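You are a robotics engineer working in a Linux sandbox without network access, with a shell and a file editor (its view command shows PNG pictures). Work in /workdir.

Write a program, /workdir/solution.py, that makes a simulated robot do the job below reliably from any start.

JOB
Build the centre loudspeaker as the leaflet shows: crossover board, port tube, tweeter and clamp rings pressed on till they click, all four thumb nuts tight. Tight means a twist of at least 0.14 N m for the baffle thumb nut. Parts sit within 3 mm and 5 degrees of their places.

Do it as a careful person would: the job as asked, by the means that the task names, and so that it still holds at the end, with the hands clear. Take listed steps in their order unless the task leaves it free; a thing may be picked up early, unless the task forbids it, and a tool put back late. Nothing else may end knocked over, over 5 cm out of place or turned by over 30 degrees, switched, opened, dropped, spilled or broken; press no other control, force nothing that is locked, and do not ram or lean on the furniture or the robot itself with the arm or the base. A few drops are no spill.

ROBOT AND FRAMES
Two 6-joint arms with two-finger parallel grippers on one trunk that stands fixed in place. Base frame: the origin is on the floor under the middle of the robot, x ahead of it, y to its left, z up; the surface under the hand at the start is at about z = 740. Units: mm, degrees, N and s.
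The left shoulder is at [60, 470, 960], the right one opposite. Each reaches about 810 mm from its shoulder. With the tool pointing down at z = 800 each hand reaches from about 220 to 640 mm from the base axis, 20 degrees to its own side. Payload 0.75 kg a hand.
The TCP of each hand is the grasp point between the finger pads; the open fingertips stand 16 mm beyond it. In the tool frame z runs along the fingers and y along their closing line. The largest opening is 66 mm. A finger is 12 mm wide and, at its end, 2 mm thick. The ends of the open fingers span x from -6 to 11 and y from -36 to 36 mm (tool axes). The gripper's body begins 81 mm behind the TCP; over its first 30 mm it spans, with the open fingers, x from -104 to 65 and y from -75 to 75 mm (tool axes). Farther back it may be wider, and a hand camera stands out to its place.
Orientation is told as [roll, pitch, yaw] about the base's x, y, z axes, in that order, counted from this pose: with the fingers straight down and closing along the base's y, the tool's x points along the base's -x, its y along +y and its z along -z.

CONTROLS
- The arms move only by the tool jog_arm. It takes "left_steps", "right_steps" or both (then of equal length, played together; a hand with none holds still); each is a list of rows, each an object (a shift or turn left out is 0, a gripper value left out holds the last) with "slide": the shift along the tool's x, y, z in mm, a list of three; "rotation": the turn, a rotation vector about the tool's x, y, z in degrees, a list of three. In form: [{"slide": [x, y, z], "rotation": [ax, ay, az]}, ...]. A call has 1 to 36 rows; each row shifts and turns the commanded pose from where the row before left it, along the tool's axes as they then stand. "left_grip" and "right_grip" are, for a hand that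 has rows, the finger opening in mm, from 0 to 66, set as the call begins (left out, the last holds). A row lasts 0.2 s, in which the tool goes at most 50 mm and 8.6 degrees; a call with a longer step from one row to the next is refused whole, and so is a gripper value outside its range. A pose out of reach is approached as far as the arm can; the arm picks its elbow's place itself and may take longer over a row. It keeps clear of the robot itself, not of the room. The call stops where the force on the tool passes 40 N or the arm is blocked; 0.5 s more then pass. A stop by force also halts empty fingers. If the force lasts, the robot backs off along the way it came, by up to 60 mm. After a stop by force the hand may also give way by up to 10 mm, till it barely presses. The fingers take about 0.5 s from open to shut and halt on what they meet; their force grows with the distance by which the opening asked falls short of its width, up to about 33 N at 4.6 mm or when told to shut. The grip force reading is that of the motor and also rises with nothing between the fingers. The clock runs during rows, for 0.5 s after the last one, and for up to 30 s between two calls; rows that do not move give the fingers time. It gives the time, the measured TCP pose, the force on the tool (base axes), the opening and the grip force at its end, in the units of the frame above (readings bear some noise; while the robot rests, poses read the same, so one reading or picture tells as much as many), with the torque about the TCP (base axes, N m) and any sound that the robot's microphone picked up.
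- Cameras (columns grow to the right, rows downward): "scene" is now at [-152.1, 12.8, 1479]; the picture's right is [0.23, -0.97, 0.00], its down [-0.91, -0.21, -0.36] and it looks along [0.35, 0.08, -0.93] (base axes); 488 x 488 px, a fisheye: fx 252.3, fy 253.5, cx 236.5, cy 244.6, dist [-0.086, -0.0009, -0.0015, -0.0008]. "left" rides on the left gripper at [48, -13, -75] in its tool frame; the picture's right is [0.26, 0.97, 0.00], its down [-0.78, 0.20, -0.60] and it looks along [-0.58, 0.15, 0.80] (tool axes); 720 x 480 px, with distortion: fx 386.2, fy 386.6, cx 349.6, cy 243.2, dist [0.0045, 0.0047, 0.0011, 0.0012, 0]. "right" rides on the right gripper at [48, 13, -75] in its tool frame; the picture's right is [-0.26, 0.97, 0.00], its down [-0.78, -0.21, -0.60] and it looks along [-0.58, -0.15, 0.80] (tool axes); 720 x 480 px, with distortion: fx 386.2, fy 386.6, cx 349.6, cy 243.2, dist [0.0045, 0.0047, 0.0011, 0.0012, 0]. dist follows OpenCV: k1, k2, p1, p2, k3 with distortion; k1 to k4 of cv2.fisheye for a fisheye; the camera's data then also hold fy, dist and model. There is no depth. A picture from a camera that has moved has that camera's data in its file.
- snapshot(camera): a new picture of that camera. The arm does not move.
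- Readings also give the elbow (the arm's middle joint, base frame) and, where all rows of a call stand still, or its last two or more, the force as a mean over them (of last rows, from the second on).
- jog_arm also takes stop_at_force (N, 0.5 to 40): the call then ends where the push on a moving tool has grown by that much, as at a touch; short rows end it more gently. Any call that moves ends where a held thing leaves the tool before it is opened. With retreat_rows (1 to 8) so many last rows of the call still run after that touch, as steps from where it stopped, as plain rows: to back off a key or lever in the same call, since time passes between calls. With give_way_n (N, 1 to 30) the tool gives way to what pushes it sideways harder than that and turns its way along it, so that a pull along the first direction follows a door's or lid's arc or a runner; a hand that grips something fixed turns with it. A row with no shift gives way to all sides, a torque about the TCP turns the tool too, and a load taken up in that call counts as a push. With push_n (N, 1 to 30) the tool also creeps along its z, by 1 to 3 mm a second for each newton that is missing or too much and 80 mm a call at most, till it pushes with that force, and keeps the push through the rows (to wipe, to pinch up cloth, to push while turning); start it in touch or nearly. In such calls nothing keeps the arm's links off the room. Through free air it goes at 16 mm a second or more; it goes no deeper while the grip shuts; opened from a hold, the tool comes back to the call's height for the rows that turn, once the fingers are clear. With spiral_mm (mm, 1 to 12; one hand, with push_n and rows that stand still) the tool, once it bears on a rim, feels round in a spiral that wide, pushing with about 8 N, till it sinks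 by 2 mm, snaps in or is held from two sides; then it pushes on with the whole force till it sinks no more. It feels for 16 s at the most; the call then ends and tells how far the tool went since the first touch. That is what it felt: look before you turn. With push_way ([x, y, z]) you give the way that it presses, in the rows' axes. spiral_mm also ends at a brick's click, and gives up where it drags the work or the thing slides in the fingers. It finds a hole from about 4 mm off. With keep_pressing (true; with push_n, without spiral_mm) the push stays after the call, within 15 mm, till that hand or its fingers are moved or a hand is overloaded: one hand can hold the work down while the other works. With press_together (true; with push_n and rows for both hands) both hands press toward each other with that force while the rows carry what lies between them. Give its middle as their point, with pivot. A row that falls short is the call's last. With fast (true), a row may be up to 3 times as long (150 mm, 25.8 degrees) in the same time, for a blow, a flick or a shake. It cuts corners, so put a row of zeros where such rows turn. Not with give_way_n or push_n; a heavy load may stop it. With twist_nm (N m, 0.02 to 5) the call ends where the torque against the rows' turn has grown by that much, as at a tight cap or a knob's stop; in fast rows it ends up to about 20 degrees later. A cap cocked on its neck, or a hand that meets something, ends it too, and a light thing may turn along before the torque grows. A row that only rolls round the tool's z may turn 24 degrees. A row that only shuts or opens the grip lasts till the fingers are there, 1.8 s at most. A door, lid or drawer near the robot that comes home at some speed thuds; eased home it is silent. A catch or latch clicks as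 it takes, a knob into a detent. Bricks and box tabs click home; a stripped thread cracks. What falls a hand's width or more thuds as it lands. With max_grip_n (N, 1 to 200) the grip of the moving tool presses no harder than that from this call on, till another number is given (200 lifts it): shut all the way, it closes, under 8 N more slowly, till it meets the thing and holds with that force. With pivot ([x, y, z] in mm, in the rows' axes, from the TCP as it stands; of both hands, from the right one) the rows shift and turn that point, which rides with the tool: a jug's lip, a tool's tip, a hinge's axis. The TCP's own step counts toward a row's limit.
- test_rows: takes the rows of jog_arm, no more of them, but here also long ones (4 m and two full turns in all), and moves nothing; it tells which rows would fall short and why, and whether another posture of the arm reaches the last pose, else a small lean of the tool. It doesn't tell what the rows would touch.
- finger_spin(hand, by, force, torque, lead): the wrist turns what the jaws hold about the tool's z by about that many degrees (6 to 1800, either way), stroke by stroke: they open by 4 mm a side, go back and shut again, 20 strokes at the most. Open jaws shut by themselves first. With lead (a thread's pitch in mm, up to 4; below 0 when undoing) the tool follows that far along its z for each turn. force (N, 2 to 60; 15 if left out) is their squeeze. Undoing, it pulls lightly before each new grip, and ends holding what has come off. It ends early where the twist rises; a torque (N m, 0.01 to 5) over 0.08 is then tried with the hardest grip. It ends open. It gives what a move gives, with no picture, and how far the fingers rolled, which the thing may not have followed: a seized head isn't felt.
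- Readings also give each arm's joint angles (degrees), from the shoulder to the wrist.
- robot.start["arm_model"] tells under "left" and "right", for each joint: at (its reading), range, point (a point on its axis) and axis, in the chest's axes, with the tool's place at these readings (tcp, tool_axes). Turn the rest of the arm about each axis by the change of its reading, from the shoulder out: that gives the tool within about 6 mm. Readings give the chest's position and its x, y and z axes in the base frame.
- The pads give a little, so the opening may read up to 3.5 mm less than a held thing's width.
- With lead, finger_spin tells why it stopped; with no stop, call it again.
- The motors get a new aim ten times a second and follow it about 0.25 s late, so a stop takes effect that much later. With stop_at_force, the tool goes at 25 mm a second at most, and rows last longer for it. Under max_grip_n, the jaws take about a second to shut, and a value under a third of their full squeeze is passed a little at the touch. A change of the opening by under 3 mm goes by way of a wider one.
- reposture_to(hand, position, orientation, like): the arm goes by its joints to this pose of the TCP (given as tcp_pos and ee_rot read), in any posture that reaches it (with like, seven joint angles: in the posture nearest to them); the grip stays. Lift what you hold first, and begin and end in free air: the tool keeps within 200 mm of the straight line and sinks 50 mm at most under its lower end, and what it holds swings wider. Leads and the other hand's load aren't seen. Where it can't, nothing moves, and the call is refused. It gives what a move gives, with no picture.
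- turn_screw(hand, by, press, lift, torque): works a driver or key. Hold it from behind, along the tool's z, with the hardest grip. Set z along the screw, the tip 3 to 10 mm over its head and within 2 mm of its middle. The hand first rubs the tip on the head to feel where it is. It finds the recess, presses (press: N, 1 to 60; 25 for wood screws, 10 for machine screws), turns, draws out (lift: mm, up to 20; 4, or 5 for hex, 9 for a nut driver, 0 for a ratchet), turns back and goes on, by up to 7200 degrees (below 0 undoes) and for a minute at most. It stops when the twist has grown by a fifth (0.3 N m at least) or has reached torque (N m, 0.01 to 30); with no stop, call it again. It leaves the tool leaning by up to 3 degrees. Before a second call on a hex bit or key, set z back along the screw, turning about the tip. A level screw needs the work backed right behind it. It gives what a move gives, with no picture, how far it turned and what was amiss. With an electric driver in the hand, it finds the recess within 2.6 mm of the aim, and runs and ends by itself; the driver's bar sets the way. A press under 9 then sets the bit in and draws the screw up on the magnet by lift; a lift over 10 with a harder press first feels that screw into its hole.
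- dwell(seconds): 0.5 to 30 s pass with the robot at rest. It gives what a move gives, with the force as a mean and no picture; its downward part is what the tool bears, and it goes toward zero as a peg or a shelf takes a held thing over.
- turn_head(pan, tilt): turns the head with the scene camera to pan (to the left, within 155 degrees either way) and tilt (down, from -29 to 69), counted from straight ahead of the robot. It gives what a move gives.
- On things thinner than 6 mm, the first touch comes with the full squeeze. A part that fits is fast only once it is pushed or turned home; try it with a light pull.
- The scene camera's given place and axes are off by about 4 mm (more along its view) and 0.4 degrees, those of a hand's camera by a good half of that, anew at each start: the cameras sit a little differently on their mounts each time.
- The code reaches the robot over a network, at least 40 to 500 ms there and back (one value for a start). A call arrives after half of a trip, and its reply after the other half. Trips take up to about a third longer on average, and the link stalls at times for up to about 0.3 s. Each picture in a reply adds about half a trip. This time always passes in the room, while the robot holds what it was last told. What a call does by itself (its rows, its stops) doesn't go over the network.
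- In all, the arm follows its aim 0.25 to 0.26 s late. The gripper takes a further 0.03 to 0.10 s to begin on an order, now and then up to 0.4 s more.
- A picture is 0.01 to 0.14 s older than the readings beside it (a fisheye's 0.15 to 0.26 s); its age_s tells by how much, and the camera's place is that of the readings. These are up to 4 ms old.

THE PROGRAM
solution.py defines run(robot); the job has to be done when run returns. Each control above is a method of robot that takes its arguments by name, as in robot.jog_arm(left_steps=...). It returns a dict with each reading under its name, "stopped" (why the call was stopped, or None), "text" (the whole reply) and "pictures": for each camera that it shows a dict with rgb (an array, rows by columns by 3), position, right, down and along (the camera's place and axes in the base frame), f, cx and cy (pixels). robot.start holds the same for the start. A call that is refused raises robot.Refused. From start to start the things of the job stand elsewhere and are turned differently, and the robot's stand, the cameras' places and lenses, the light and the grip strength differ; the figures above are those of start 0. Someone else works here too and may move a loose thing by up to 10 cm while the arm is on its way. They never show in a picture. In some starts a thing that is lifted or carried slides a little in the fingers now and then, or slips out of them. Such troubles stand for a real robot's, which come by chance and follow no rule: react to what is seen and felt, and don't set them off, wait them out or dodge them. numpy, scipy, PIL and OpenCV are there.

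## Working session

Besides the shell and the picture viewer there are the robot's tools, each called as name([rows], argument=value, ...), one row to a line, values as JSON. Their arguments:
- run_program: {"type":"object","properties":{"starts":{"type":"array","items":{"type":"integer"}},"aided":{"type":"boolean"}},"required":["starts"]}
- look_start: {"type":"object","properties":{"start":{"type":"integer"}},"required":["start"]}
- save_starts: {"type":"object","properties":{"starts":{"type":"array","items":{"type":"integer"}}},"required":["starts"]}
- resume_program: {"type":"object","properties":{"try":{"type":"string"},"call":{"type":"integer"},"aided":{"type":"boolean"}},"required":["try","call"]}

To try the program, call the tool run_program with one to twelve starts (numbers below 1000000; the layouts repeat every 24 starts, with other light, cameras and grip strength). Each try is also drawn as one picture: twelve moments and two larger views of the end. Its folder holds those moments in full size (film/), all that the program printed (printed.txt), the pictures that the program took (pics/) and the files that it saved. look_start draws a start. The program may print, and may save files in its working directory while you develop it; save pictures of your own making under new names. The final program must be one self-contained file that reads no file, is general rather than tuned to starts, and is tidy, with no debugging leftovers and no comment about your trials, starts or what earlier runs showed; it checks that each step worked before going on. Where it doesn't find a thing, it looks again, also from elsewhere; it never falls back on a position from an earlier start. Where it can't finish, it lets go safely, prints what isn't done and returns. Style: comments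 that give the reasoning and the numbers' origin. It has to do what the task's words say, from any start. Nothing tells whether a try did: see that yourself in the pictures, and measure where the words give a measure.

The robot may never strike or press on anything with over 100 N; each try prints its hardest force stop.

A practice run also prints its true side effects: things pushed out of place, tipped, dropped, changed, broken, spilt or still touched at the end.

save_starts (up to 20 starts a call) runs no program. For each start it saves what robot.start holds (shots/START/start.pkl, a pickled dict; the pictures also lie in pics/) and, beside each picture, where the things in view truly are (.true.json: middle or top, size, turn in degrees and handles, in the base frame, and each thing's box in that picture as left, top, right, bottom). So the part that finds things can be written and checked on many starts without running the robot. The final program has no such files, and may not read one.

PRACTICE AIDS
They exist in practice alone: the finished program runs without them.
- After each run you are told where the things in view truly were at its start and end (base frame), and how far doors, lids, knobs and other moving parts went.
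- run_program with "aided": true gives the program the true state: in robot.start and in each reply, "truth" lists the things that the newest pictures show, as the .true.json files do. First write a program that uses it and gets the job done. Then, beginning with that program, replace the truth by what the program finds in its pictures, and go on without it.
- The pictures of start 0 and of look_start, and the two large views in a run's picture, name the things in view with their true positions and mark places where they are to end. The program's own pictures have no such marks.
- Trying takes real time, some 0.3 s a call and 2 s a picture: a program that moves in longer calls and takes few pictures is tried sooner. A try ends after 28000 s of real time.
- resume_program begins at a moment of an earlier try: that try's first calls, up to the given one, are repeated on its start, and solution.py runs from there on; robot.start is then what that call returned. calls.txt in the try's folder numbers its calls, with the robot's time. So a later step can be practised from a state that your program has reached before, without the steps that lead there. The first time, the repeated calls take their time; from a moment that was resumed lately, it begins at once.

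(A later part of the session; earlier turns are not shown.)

```bash
cd /workdir; cat src/i_arm.py src/c_kinematics.py
```

```text
# ----------------------------------------------------------------------------
# One arm. Poses here are the true ones of the fingers, not the readings.
# ----------------------------------------------------------------------------

# The joints' ranges, less a margin. The elbow and the wrist stay bent: near a
# straight one, friction alone reads as a force that stops the arm.
JOINT_RANGE = np.array([(-120, 120), (-60, 69.5), (34, 158), (-120, 120),
                        (14, 123), (-172, 172)]).T
REACH = 580.0  # of the wrist from the shoulder; the elbow is then at 45 degrees
CRUISE = TABLE + STUD_TOP + 40  # the height at which all on the bench is cleared
ROW = np.array([45.0, 8.0])  # a row's shift and turn, just inside the limits
STIFFNESS = np.array([1.9, 3.6, 6.5, 1.0, 3.5, 0.2])  # of the joints, in N m a degree


def dead_band(joints):
    """How far the command runs ahead of each joint, turning down and up.

    The figures come from stepping each joint to and fro. The shoulder's
    friction and sag grow with the moment of the arm's weight.
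    """
    out = norm(links("left", joints)[4][:2, 3] - shoulder("left")[:2]) / REACH
    return (np.array([-0.19, -1.7 - 1.35 * out ** 2, -0.68, -0.15, -0.05, -0.14]),
            np.array([0.19, 0.15 - 0.3 * out ** 2, -0.2, 0.15, 0.12, 0.14]))


class Arm:
    def __init__(self, robot, side, calibration, world):
        self.robot = robot
        self.side = side
        self.calibration = calibration
        self.world = world
        self.mount = calibration.mounts[side]  # the camera, seen from the fingers
        self.load = None  # the thing in the fingers
        self.hold = None  # and its pose in the tool's frame
        self.sample = View(robot.start["pictures"][side])  # its lens and its tints
        self.clicked = False  # whether the last sound of a catch was it taking
        self.take(robot.start)
        self.relax()

    # -- Readings --

    def take(self, reply):
        self.joints = inverse(self.side, read_pose(self.side, reply))
        self.gap = reply[self.side + "_finger_gap"]
        self.force = np.array(reply[self.side + "_force"])
        if reply.get("stopped"):
            self.relax()
        self.twist = -read_pose(self.side, reply)[:3, 2] @ reply[self.side + "_moment"]
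        for sound in re.findall("click|snap|pop", str(reply.get("heard"))):
            self.clicked = sound != "pop"
        if self.load:
            self.load.pose = self.pose() @ self.hold
            if self.gap < EMPTY:
                part, self.load = self.load, None
                raise Lost(part, "slipped out of the fingers")
        return reply

    def relax(self):
        """Tell where the command is after a stop, from the joints' torques."""
        torques = -np.degrees(jacobian(self.side, self.joints)[:3].T @ self.force) / 1000
        down, up = dead_band(self.joints)
        lead = (down + up) / 2
        for n in (1, 2):
            # Friction bears up to 2 N m; within it, play makes a joint softer.
            excess = torques[n] - 2.0
            lead[n] = up[n] + excess / STIFFNESS[n] / (1 if excess > 0 else 0.7)
        self.aim = self.joints + lead

    def pose(self, joints=None):
        joints = self.joints if joints is None else joints
        return self.calibration.camera(self.side, joints) @ inv(self.mount)

    def look(self):
        """A picture from the hand camera, with its calibrated pose."""
        view = View(self.robot.snapshot(camera=self.side)["pictures"][self.side])
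        self.joints = inverse(self.side,
                              view.given @ inv(self.calibration.mounts[self.side]))
        view.side, view.joints, view.wood = self.side, self.joints, self.sample.wood
        view.camera = self.calibration.camera(self.side, self.joints)
        view.free = clear_of_fingers(view, self.mount, self.gap)
        return view

    def find_fingers(self, views):
        """Learn where the camera sits from the open fingers in its pictures."""
        mount = self.calibration.mounts[self.side] @ motion(
            self.calibration.errors[self.side][6])
        shifts = []
        for view in views:
            view = copy.copy(view)
            view.camera, view.free = mount, np.ones_like(view.free)
            fit = view.locate(finger_shape(self.gap), np.eye(4),
                              (1.5, 1.5, 1.5, 0.01, 0.01, 0.01))
            if fit.good(0.7):
                shifts.append(fit.pose[:3, 3])
        if shifts:
            self.mount = shift(*-np.median(shifts, axis=0)) @ mount
        self.sample.free = clear_of_fingers(self.sample, self.mount, OPEN)

    def preview(self, pose):
        """A view that tells what the open hand would have in sight from a pose."""
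        self.sample.camera = pose @ self.mount
        return self.sample

    # -- Planning --

    def solve(self, pose):
        """The joint readings at which the fingers truly have a pose."""
        asked = pose
        for _ in range(4):
            joints = inverse(self.side, asked)
            asked = pose @ inv(self.pose(joints)) @ forward(self.side, joints)
        return inverse(self.side, asked)

    def stretch(self, pose):
        return norm(pose[:3, 3] - HAND * pose[:3, 2] - shoulder(self.side))

    def reaches(self, pose, reach=REACH):
        """Whether a pose is in reach, with some room for corrections."""
        if self.stretch(pose) > reach:
            return False

        def spare(joints):
            return np.minimum(joints - JOINT_RANGE[0], JOINT_RANGE[1] - joints)

        # Only near a limit is it worth reckoning with this arm's own errors.
        rough = (spare(inverse(self.side, pose)) / (3, 3, 3, 12, 8, 12)).min()
        return rough > 1 or rough > -0.5 and bool(
            (spare(self.solve(pose)) > (1, 1, 1, 5, 2, 5)).all())

    def effort(self, pose):
        """A cost that grows as the arm stretches and the wrist twists."""
        joints = inverse(self.side, pose)
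        return (max(self.stretch(pose) - 500, 0) / 40) ** 2 + abs(joints[3]) / 40 \
            + (joints[5] / 130) ** 2

    def points(self, pose, gap=None, margin=0.0):
        """Points on the gripper at a pose, and on what it holds."""
        points = gripper_points(self.side, round(self.gap if gap is None else gap), margin)
        if self.load and gap is None:
            points = np.vstack([points,
                                apply(self.hold, self.load.shape.samples[:, :3])])
        return apply(pose, points)

    def raised(self, pose, by):
        """The pose higher up, and drawn in as far as the reach demands."""
        pose = shift(z=by) @ pose
        wrist = pose[:3, 3] - HAND * pose[:3, 2] - shoulder(self.side)
        excess = norm(wrist[:2]) - np.sqrt((REACH + 6) ** 2 - wrist[2] ** 2)
        return shift(*-unit(wrist[:2]) * max(excess, 0)) @ pose

    def backed(self, pose, by):
        """The pose drawn back along the fingers."""
        return self.raised(pose @ shift(z=-by), 0)

    def line(self, start, goal, step=15.0):
        """Joints along a straight line between two poses."""
        change = difference(goal, start)
        count = int(max(norm(change[:3]), 3 * norm(change[3:])) / step) + 1
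        return [self.solve(moved(start, change * (n + 1) / count))
                for n in range(count)]

    def sweep(self, start, goal):
        """Joints that turn evenly from start to goal, a row apart."""
        count = int(np.abs(goal - start).max() / ROW[1]) + 1
        while True:
            path = np.linspace(start, goal, count + 1)
            poses = [forward(self.side, joints) for joints in path]
            most = max((norm(difference(*pair).reshape(2, 3)) / ROW).max()
                       for pair in zip(poses, poses[1:]))
            if most < 0.95:
                return list(path[1:])
            count = int(count * most / 0.95) + 1

    def route(self, goal):
        """A way to a pose that keeps clear of all that is on the bench."""
        def clearance(path):
            return min(self.world.clearance(self.points(self.pose(joints)),
                                            (self.load,)) for joints in path)

        start, end = self.pose(), self.solve(goal)
        direct = self.sweep(self.joints, end)
        if clearance(np.linspace(self.joints, end, 2 * len(direct) + 1)) > 25:
            return direct
        routes = []
        for extra, fold in ((0, 0), (40, 0), (40, 25), (90, 45)):
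            up, over = (self.raised(pose, max(
                CRUISE + extra - self.points(pose)[:, 2].min(), 0))
                for pose in (start, goal))
            ends = self.solve(up), self.solve(over)
            middle = np.mean(ends, 0) + fold * np.array([0, -0.8, 1, 0, -0.2, 0])
            across = self.sweep(ends[0], middle) + self.sweep(middle, ends[1])
            routes.append((clearance(across), self.line(start, up, 35) + across
                           + self.line(over, goal, 25)))
            if routes[-1][0] > 22:
                break
        room, path = max(routes, key=lambda route: route[0])
        if room < 8:
            raise Trouble(f"the {self.side} hand has no free way")
        return path

    # -- Moving --

    def jog(self, aims, grip=None, rest=0, **options):
        """Send the command through some joint values, then rest some rows."""
        rows, reply = [], None
        last = forward(self.side, self.aim)
        for aim in aims:
            aim = np.clip(aim, *JOINT_RANGE)
            change = difference(forward(self.side, aim), last)
            count = int((norm(change.reshape(2, 3)) / ROW).max()) + 1
            for _ in range(count):
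                step = both_axes(last).T @ change / count
                rows.append({"slide": step[:3].tolist(), "rotation": step[3:].tolist()})
                last = moved(last, change / count)
            self.aim = aim
        rows += [{}] * rest
        if grip is not None:
            options[self.side + "_grip"] = float(grip)
        for first in range(0, len(rows), 36):
            options[self.side + "_steps"] = rows[first:first + 36]
            reply = self.take(self.robot.jog_arm(**options))
            if reply["stopped"]:
                break
        return reply

    def follow(self, path, push=None, touching=False, **options):
        """Move through joint values, leading each joint by its dead band.

        With push, the joints' springs are also wound up by the torques that
        press straight down with that many newtons.
        """
        aims, before = [], self.joints
        resting = np.clip(self.aim - before, *dead_band(before))[1]
        for joints in path:
            down, up = dead_band(joints)
            change = joints - before
            lead = down + (up - down) * np.clip(0.5 + change / 0.15, 0, 1)
            # The shoulder's band is wide: it is not crossed for a trifle.
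            if push is not None or change[1] > 0.03:
                resting = up[1]
            elif change[1] < -0.2:
                resting = down[1]
            lead[1] = resting
            if push:
                lead -= push * np.degrees(jacobian(self.side, joints)[2]) / 1000 / STIFFNESS
            aims.append(joints + lead)
            before = joints
        reply = self.jog(aims, **options)
        if not touching and push is None and not reply["stopped"]:
            # The command wanders by about half a millimetre a call. In free
            # air, the miss tells where it has got to.
            self.aim = self.joints + np.clip(
                self.aim - self.joints + 0.4 * (self.joints - before), down - 0.4, up + 0.4)
        return reply

    def roll(self, angle, step, grip, **options):
        """Set the fingers, then turn the wrist's last joint alone."""
        count = int(abs(angle) / step) + 1
        options[self.side + "_grip"] = float(grip)
        options[self.side + "_steps"] = [{}] * 4 + [{"rotation": [0, 0, angle / count]}] * count
        self.aim = self.aim - np.eye(6)[5] * SIDES[self.side] * angle
        return self.take(self.robot.jog_arm(**options))

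    def roll_left(self, way=1):
        """How far the wrist can still roll, clockwise or the other way."""
        return JOINT_RANGE[1, 5] - 6 + way * SIDES[self.side] * self.joints[5]

    def grip(self, opening):
        return self.jog([], grip=np.clip(opening, 0, OPEN), rest=1)

    def ease(self):
        """Unwind the joints' springs, so that the hand presses on nothing."""
        self.jog([self.joints + np.mean(dead_band(self.joints), axis=0)])

    def travel(self, goal, **options):
        """Go to a pose in free air."""
        for _ in range(3):
            reply = self.follow(self.route(goal), rest=1, **options)
            if not reply["stopped"]:
                return
        raise Trouble(f"the {self.side} arm was stopped: {reply['stopped']}")

    def glide(self, goal, step=8.0, **options):
        """Go to a pose near by on a straight line."""
        return self.follow(self.line(self.pose(), goal, step), **options)

    def miss(self, goal, point=TIP):
        """The step by which a point of the tool is short of its goal."""
        return difference(goal @ shift(*point), self.pose() @ shift(*point))

    def creep(self, goal, backs, way=EZ):
        """Near a pose in ever shorter steps, each making good the last one's miss."""
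        for back in backs:
            self.glide(shift(*way * back) @ goal)

    def park(self):
        """Go out of the other arm's way and out of the head's view."""
        self.travel(flat_pose(300, 540 * SIDES[self.side], 1040) @ DOWN)

    def facing(self, target, yaw, tilt, distance, pixel=(350, 140)):
        """The pose that shows a point at a pixel, in the gap of the fingers.

        The fingers lean away from the shoulder by tilt.
        """
        out = heading(np.subtract(target, shoulder(self.side)))
        pose = rz(out) @ ry(-tilt) @ rz(yaw) @ DOWN
        ray = unit([(pixel[0] - 350) / 386, (pixel[1] - 243) / 386, 1])
        return shift(*(target - apply(pose @ self.mount, ray * distance))) @ pose


# ----------------------------------------------------------------------------
# The arm's joints. The link lengths are those of robot.start["arm_model"].
# ----------------------------------------------------------------------------

SIDES = {"left": 1, "right": -1}
UPPER_ARM = float(np.hypot(300.0, 59.5))
ELBOW_KINK = float(np.degrees(np.arctan2(59.5, 300.0)))
FOREARM = 300.0
HAND = 199.8
DOWN = np.diag([-1.0, 1.0, -1.0, 1.0])  # the tool at roll, pitch and yaw 0


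def shoulder(side):
    return np.array([60.0, 470.0 * SIDES[side], 960.0])


def distances(points):
    """How far points are from each shoulder, seen from above."""
    return np.array([norm((points - shoulder(side))[..., :2]) for side in SIDES])


def joint_axes(side):
    roll = -SIDES[side] * EZ
    return np.array([roll, EY, EY, roll, EY, roll])


def links(side, joints, errors=None):
    """The frames of the six joints and the tool; errors displace the joints."""
    offsets = (shoulder(side), (0, 0, 0), (59.5, 0, 300.0), (0, 0, 0),
               (0, 0, FOREARM), (0, 0, 0))
    frames, frame = [], np.eye(4)
    for n, axis in enumerate(joint_axes(side)):
        frame = frame @ shift(*offsets[n])
        if errors is not None:
            frame = frame @ motion(errors[n])
        frames.append(frame)
        frame = frame @ rot(axis * joints[n])
    return frames + [frame @ shift(z=HAND)]


def forward(side, joints):
    return links(side, joints)[-1]


def inverse(side, pose):
    """The joints for a tool pose, elbow up; stretched if it is out of reach."""
    wrist = pose[:3, 3] - HAND * pose[:3, 2] - shoulder(side)
    bend = np.arccos(np.clip((wrist @ wrist - UPPER_ARM ** 2 - FOREARM ** 2)
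                             / (2 * UPPER_ARM * FOREARM), -1, 1))
    lean = np.arctan2(norm(wrist[:2]), wrist[2]) - np.arctan2(
        FOREARM * np.sin(bend), UPPER_ARM + FOREARM * np.cos(bend))
    bend, lean, sign = np.degrees(bend), np.degrees(lean), -SIDES[side]
    rest = inv(rz(heading(wrist)) @ ry(lean + bend)) @ pose
    return np.array([sign * heading(wrist), lean - ELBOW_KINK, bend + ELBOW_KINK,
                     sign * heading(rest[:, 2]), tilt_of(rest),
                     sign * heading((-rest[2, 0], rest[2, 1]))])


def jacobian(side, joints):
    """The tool's step, as moved() takes it, for a degree of each joint."""
    *frames, tool = links(side, joints)
    frames = np.array(frames)
    axes = np.einsum("nab,nb->na", frames[:, :3, :3], joint_axes(side))
    arms = tool[:3, 3] - frames[:, :3, 3]
    return np.vstack([np.radians(np.cross(axes, arms)).T, axes.T])


def read_pose(side, reply):
    pose = shift(*reply[side + "_tcp_pos"])
    pose[:3, :3] = Rotation.from_euler("xyz", reply[side + "_ee_rot"],
                                       degrees=True).as_matrix()
    return pose @ DOWN
```

```bash
cd /workdir; cat src/j_grasps.py src/l_handling.py src/o_steps.py src/z_run.py
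```

```text
# ----------------------------------------------------------------------------
# Ways to hold a part. Leaning the hand about its closing line adds reach.
# ----------------------------------------------------------------------------

# Beyond about 50 degrees the hand camera or its bracket meets the bench.
LEANS = (0, 10, -10, 20, -20, 30, -30, 38, -38, 44, -44, 50, -50)
# How far the fingers open beyond the part, the room that they then keep from
# other things, and the cost of having to do with so little.
ROOM_TO_TAKE = ((22, 5.0, 0.0), (13, 3.0, 1.5), (9, 1.0, 5.0))
ROOM_TO_LEAVE = ((9, 4.0, 0.0), (6, 2.0, 1.0), (4, 0.5, 3.0))

Grasp = collections.namedtuple("Grasp", "cost arm tool gap")


def leaning(lean, along=0.0):
    """The tool's pose that has its fingertips at the origin, or along beside it."""
    # A leaning finger reaches deepest with one corner, so that is what counts.
    return ry(lean) @ DOWN @ shift(*-TIP - EX * (np.clip(-lean / 8, -3.3, 3.3) + along))


def upright_grasp(kind, yaw, lean):
    """The tool's pose in the frame of a part that stands upright."""
    # Long parts are taken off centre, to bring their near end into view.
    return shift(*kind.grip) @ rz(yaw) @ leaning(lean, -9 * (kind in (BRACE, PAD)))


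def judge(arm, part, tool, rooms, cost):
    """The grasp with the most room that a tool pose allows, if it allows any."""
    for spare, margin, extra in rooms:
        gap = min(part.kind.width + spare, OPEN)
        if arm.world.clearance(arm.points(tool, gap, margin), (part,), 2) > 0:
            blind = not arm.preview(tool @ shift(z=-45)).shows(
                apply(tool, [TIP]), arm.world.cover(part))[0]
            return Grasp(cost + extra + 8 * blind, arm, tool, gap)
    return None


def grasps(arms, part, pose, rooms, leans=LEANS):
    """For each way to hold an upright part at a pose, the cheapest grasp.

    The ways are keyed so that a part taken by one can be put down by the
    grasp with the same key at another pose.
    """
    kind, options = part.kind, []
    yaws = (90, 270) if kind.flat_sided else range(0, 360, 15)
    for arm, yaw, lean in itertools.product(arms, yaws, leans):
        tool = pose @ upright_grasp(kind, yaw, lean)
        if arm.reaches(tool):
            key = arm.side, lean, kind.period and yaw % kind.period
            # Leaning toward the camera's side shows the part too much edge on.
            cost = arm.effort(tool) + abs(lean) / 8 + max(-lean, 0) / 10
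            options.append((cost, key, arm, tool))
    best = {}
    for cost, key, arm, tool in sorted(options, key=lambda option: option[0]):
        if key not in best or cost < best[key].cost:
            grasp = judge(arm, part, tool, rooms, cost)
            if grasp and (key not in best or grasp.cost < best[key].cost):
                best[key] = grasp
    return best


def tipped_grasps(arms, part, pose):
    """The grasps that close along the axis about which a part has tipped over."""
    middle = apply(pose, EZ * np.mean(part.shape.cones[-1][1]))  # of its widest drum
    middle[2] = max(middle[2], arms[0].world.ground([middle])[0, 2] + 7)
    found = []
    for arm, yaw, lean in itertools.product(arms, (-90, 90), LEANS):
        tool = (flat_pose(*middle, heading(pose[:, 1]) + yaw) @ ry(lean) @ DOWN
                @ shift(*3 * EZ - TIP))
        if arm.reaches(tool):
            found.append(judge(arm, part, tool, ROOM_TO_TAKE,
                               arm.effort(tool) + (lean / 20) ** 2))
    return [grasp for grasp in found if grasp]


def best_pair(takes, leaves):
    """The cheapest pair of grasps that hold the part in the same way."""
    return min(((takes[key], leaves[key]) for key in takes if key in leaves),
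               key=lambda pair: pair[0].cost + pair[1].cost, default=None)


# ----------------------------------------------------------------------------
# Picking parts up and putting them down on the bench.
# ----------------------------------------------------------------------------


class Handling(Bench):
    def watch(self, arm, part, aside):
        """Bring a loose part's pose up to date from a new picture."""
        view = arm.look()
        for spread in (aside, 3 * aside):
            fit = view.locate(part.kind.shape, part.pose,
                              leeway(part.kind, part.pose, spread, 0.4), self.world.cover(part))
            print('  watch %.2f' % fit.share, fit.count, difference(fit.pose, part.pose).round(1)[[0, 1, 2, 5]], N())  #DBG
            if fit.good(0.5):
                part.pose = fit.pose
                return
        raise Lost(part, "is no longer where it lay")

    def pick(self, part, grasp):
        """Take a part, looking at it on the way, and lift it."""
        arm = self.use(grasp.arm)
        hold = inv(grasp.tool) @ part.pose
        inside = self.cabinet.outside(part.middle) < 0
        arm.travel(arm.backed(grasp.tool, 60 + 20 * inside), grip=OPEN)
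        self.watch(arm, part, 3)
        arm.grip(grasp.gap)
        arm.glide(arm.backed(part.pose @ inv(hold), 26))
        self.watch(arm, part, 1)
        tool, part.origin = part.pose @ inv(hold), part.pose
        arm.creep(tool, (15, 5, 1.5, 0), -tool[:3, 2])
        print('  pick', part.name, arm.side, 'lean', round(180 - tilt_of(tool)), 'gap', grasp.gap, 'miss', arm.miss(tool).round(1)[:3], N())  #DBG
        arm.grip(0)
        self.views = []
        if not -5.5 < arm.gap - part.kind.width < 3.5:  # the pads give by up to 3.5 mm
            self.let_go(arm, grasp.gap)
            raise Trouble(f"the fingers did not get the {part.name}")
        # The fingers centre the part between them; the rest of the miss stays.
        slip = apply(inv(arm.pose()), apply(tool, TIP)) - TIP
        arm.load, arm.hold = part, shift(slip[0], 0, slip[2]) @ hold
        arm.glide(arm.raised(arm.pose(), 35 + 45 * inside), 6)
        self.check_hold(arm, fresh=True)

    def check_hold(self, arm, fresh=False):
        """See how the part sits in the fingers now, and return the picture.

        Edges behind it can mislead, so unless a fresh measure is asked for,
        the old one stands while it fits about as well.
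        """
        part, view = arm.load, arm.look()
        tool = arm.pose()
        pose = tool @ arm.hold
        best = old = view.fit(part.kind.shape, pose, np.full(6, 0.03), reaches=(2, 2))
        # It slides along the pads, and turns most easily about the closing line.
        carry = lever(pose[:3, 3] - apply(tool, TIP)) @ both_axes(tool)
        for scale in (1, 3, 7):
            spread = covariance((1.2 * scale ** 0.7, 0.5, 1.2 * scale ** 0.7,
                                 0.8 * scale ** 0.5, 2.0 * scale, scale ** 0.5))
            fit = view.locate(part.kind.shape, pose, carry @ spread @ carry.T)
            if fit.good(best.share + (-0.05 if fresh and best is old else 0.15), 20):
                best = fit
            if best.good(0.6, 20):
                break
        print('  hold %.2f %.2f' % (old.share, best.share), best.count, 'gap', arm.gap, difference(inv(tool) @ best.pose, arm.hold).round(1) if best is not old else '', N())  #DBG
        if not best.good(0.35, 15):
            raise Askew(f"the {part.name} sits askew in the fingers")
        if best is not old:
            part.pose, arm.hold = best.pose, inv(tool) @ best.pose
        return view

    def let_go(self, arm, gap, back=30):
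        """Open the fingers and draw them back."""
        arm.load = None
        arm.grip(gap)
        arm.glide(arm.backed(arm.pose(), back), 6)

    def put_down(self, arm, pose, gap):
        """Set the held part down on the bench."""
        part = arm.load
        arm.travel(shift(z=25) @ pose @ inv(arm.hold))
        with contextlib.suppress(Askew):
            self.check_hold(arm)
        tool = pose @ inv(arm.hold)
        arm.creep(tool, (8, 3))
        arm.glide(shift(z=-2) @ tool, 2, push=0)
        self.let_go(arm, gap)
        part.pose = pose

    def room_for(self, part, stance, places):
        """How far a part in a stance would be from all else, at some places."""
        hull = cv2.convexHull(np.float32(apply(stance, part.shape.samples[:, :3])[:, :2]))[:, 0]
        hull = (hull[::len(hull) // 12 + 1] if part.kind.period
                else np.array(around(norm(hull).max(), 0, 30))[:, :2])
        outline = placed(places, np.vstack([hull, (hull + np.roll(hull, 1, 0)) / 2, hull / 3]))
        room = self.world.inboard(outline) - 15
        for thing in self.world.things:
            if thing in self.world.trays:
                inside = np.sign(thing.outside(self.world.ground(places)))[:, None]
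                room = np.minimum(room, inside * thing.outside(outline) + 6)
                for centre, _, radii in thing.shape.cones:
                    room = np.minimum(room, 8 - radii[0] + norm(
                        apply(inv(thing.pose), outline)[..., :2] - centre))
            elif thing is not part:
                room = np.minimum(room, thing.outside(outline) - thing.shape.bounds[1][2] / 8)
        return room.min(1)

    def spots(self, part, stance, sides, wish):
        """Free places for a part that some arms reach, the best first.

        wish gives the cost of places for what is to come after.
        """
        low, high = sorted(tray.pose[1, 3] for tray in self.world.trays)
        places = grid(span(240, 660, 10), span(low - 100, high + 100, 10),
                      range(0, 180, 15) if part.kind.period else [0])
        points = self.world.ground(places)
        room = batched(functools.partial(self.room_for, part, stance), places)
        if self.world.fitted(BAFFLE) and part.kind in (NUT, TUBE):
            # Small parts can change hands on the baffle, between its openings.
            ledges = apply(self.cabinet.pose, grid((-80, -12, 40), (-37, 37), [FRONT]))
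            points, places = np.vstack([points, ledges]), np.vstack([places, ledges * (1, 1, 0)])
            room = np.r_[room, np.full(len(ledges), 13)]
        apart = distances(points)[[side in sides for side in SIDES]].min(0)
        cost = (lean_for(apart) / 8 + wish(points) - np.minimum(room, 30) / 12
                + norm(points - part.middle) / 200)
        tried = []
        for n in np.argsort(cost)[room[np.argsort(cost)] > 12]:
            if all(norm(places[n] - other) > 28 for other in tried):
                tried.append(places[n])
                yield flat_pose(*points[n], places[n, 2])
            if len(tried) == 40:
                return

    def landings(self, part, takes, wish, stance=np.eye(4)):
        """Ways to put a part down in a stance: the take, its pose and the opening."""
        sides = {take.arm.side for take in takes}
        for spot in self.spots(part, stance, sides, wish) if takes else ():
            options = []
            for take, turn in itertools.product(
                    takes, range(0, 360, 180 if part.kind.period else 20)):
                pose = spot @ rz(turn) @ stance
                tool = pose @ inv(part.pose) @ take.tool
                lean = 180 - tilt_of(tool)
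                if lean < max(LEANS) + 3 and take.arm.reaches(tool):
                    options.append((take.cost + take.arm.effort(tool) + (lean / 20) ** 2,
                                    take, pose, tool))
            for _, take, pose, tool in sorted(options, key=lambda option: option[0]):
                leave = judge(take.arm, part, tool, ROOM_TO_LEAVE[:2], 0)
                if leave:
                    yield take, pose, leave.gap
                    if tilt_of(stance) < 25:
                        break

    def carry(self, part, ways):
        """Move a part in the first of some ways; False if there is none."""
        for take, pose, gap in ways:
            print('carry', part.name, part.middle.round(), round(tilt_of(part.pose)), '->', pose[:3, 3].round(), round(tilt_of(pose)), N())  #DBG
            self.pick(part, take)
            self.put_down(take.arm, pose, gap)
            return True
        return False

    def takes(self, part):
        if part.upright:
            return list(grasps(self.arms, part, part.pose, ROOM_TO_TAKE).values())
        return tipped_grasps(self.arms, part, part.pose) if part.kind.tips else []

    def move_aside(self, part, wish, useful=lambda pose: True):
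        """Carry a part to a better place; False if there is no way.

        One that has tipped over is stood up on the way, or else turned so
        that the next move can do it.
        """
        takes, tip = self.takes(part), tilt_of(part.pose)
        if part.upright:
            return self.carry(part, (way for way in self.landings(part, takes, wish)
                                     if useful(way[1])))
        # Let go within 12 degrees of a stance, a part falls into it by itself.
        for stance, short in itertools.product((0, *part.kind.tips), (0, 12)):
            if stance + short > tip + 5:
                break
            ways = self.landings(part, takes, wish, lying(part.kind, stance + short))
            if self.carry(part, (way for way in ways
                                 if not stance or self.can_turn_on(part, way[1]))):
                part.pose = (part.pose @ inv(lying(part.kind, stance + short))
                             @ lying(part.kind, stance))
                return True
        return False

    def can_turn_on(self, part, pose):
        """Whether a tipped part could be taken from well toward its top."""
        return any(tilt_of(inv(pose) @ grasp.tool @ DOWN) < tilt_of(pose) - 36
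                   for grasp in tipped_grasps(self.arms, part, pose))

    def rake(self, part):
        """Pull a part that no hand can close on toward the robot, from behind."""
        foot = self.world.ground([part.middle])[0]
        outline = apply(part.pose, part.shape.samples[:, :3])
        gap, options = min(part.kind.size / 2, 30), []
        for arm, turn, lean, yaw, far in itertools.product(
                self.arms, span(-80, 80, 20), span(0, 42, 7), (0, 180), (90, 60, 35)):
            out = heading(foot - shoulder(arm.side))
            way = rz(out + turn)[:3, 0]
            behind = ((outline - foot) @ (way + EZ * np.tan(np.radians(lean)))).max() + 12
            tool = (flat_pose(*foot + behind * way + 5 * EZ, out + turn + yaw)
                    @ leaning(lean if yaw else -lean))
            if arm.reaches(tool):
                options.append((lean / 2 - far * np.cos(np.radians(turn)), arm, tool, -far * way))
        for _, arm, tool, pull in sorted(options, key=lambda option: option[0]):
            hand = arm.points(tool, gap, 3.0)
            swept = np.vstack([np.vstack([hand, outline + 2 * EZ]) + share * pull
                               for share in np.linspace(0.15, 1, 7)])
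            if (self.world.clearance(hand) > 0 and self.world.clearance(swept, (part,)) > 0
                    and self.world.inboard(outline + pull).min() > 20):
                print('rake', part.name, part.middle.round(), pull.round(), round(180 - tilt_of(tool)), N())  #DBG
                seen = inv(part.pose) @ tool
                self.use(arm).travel(arm.backed(tool, 75), grip=OPEN)
                self.watch(arm, part, 3)
                tool = part.pose @ seen
                arm.glide(shift(z=part.kind.top + 10) @ tool, grip=gap)
                arm.creep(tool, (8, 2, 0))
                arm.creep(tool, np.linspace(0.2, 1, 5), pull)
                arm.glide(shift(*-unit(pull) * 8) @ arm.pose())
                arm.glide(arm.raised(arm.pose(), part.kind.top + 20))
                part.pose = shift(*pull - 8 * unit(pull)) @ part.pose
                self.find_again(part)
                return True
        return False

    def unblock(self, part):
        """Move away a neighbour that keeps the hands from a part."""
        if self.takes(part):
            return False
        others = [other for other in self.world.loose() if other is not part]
        everything = self.world.things
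        self.world.things = [thing for thing in everything if thing not in others]
        takes = self.takes(part)
        self.world.things = everything
        for take in sorted(takes, key=lambda take: take.cost)[:3]:
            hand = take.arm.points(take.tool, take.gap, 3.0)
            for other in others:
                if other.distance(hand) <= 0 and self.move_aside(other, away_from(hand[::20])):
                    return True
        return False

    def free_hands(self):
        """Put down whatever a hand still holds."""
        for arm in self.arms:
            part = arm.load
            if part:
                held = [Grasp(0, arm, arm.pose(), OPEN)]
                for _, pose, gap in itertools.chain(*(
                        self.landings(part, held, near(arm.side), lying(part.kind, tip))
                        for tip in (0, *part.kind.tips))):
                    self.put_down(arm, pose, gap)
                    break
                else:
                    self.put_down(arm, part.origin, part.kind.width + 6)


def lean_for(distance):
    """About how far a hand must lean to reach that far from its shoulder."""
    return np.maximum(distance - (REACH - 30), 0) / np.radians(HAND)


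def near(side):
    """A wish for places where that arm can take a part with its hand upright."""
    return lambda points: lean_for(norm((points - shoulder(side))[:, :2])) / 4


def away_from(avoided):
    """A wish for places at least 80 mm from some points."""
    return lambda points: np.maximum(
        80 - norm((points[:, None] - avoided)[..., :2]).min(1), 0)


# ----------------------------------------------------------------------------
# The whole job.
# ----------------------------------------------------------------------------


def persist(job, step, *arguments, tries=6):
    """Carry out a step, putting right what goes wrong and trying again."""
    trouble = None
    for _ in range(tries):
        try:
            if isinstance(trouble, Lost):
                job.find_again(trouble.part)
            job.free_hands()
            return step(*arguments)
        except Trouble as error:
            trouble = error
            print(f"Trying again: {trouble}.")
            print('  at', N())  #DBG
    raise Stuck(trouble)


def prepare(job):
    """Get to know the bench, and set the cabinet within reach."""
    for step in (job.find_large_things, job.calibrate, job.find_parts, job.draw_near):
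        persist(job, step)
        checkpoint(job, step.__name__);step == job.find_parts and report(job)  #DBG


def build(job, steps):
    """Work through a list of steps, striking off each one that is done."""
    while steps:
        kind = steps[0][0];print('STEP', kind.name, N())  #DBG
        persist(job, job.fit, *steps[0])
        del steps[0]
        rel(job, kind.name.split()[-1] if kind is not BAFFLE else 'front');checkpoint(job, kind.name.split()[-1] + str(len(job.world.fitted(kind))))  #DBG


def run(robot):
    job = Job(robot)
    steps = [(kind, seat) for kind in KINDS for seat in kind.seats]
    try:
        prepare(job)
        build(job, steps)
        print("The loudspeaker is built.")
    except (Stuck, robot.Refused) as error:
        print(f"Stopped: {error}. Not done: {', '.join(kind.name for kind, _ in steps)}.")
    with contextlib.suppress(Trouble, robot.Refused):
        job.free_hands()
    with contextlib.suppress(Trouble, robot.Refused):
        job.use(None)
```

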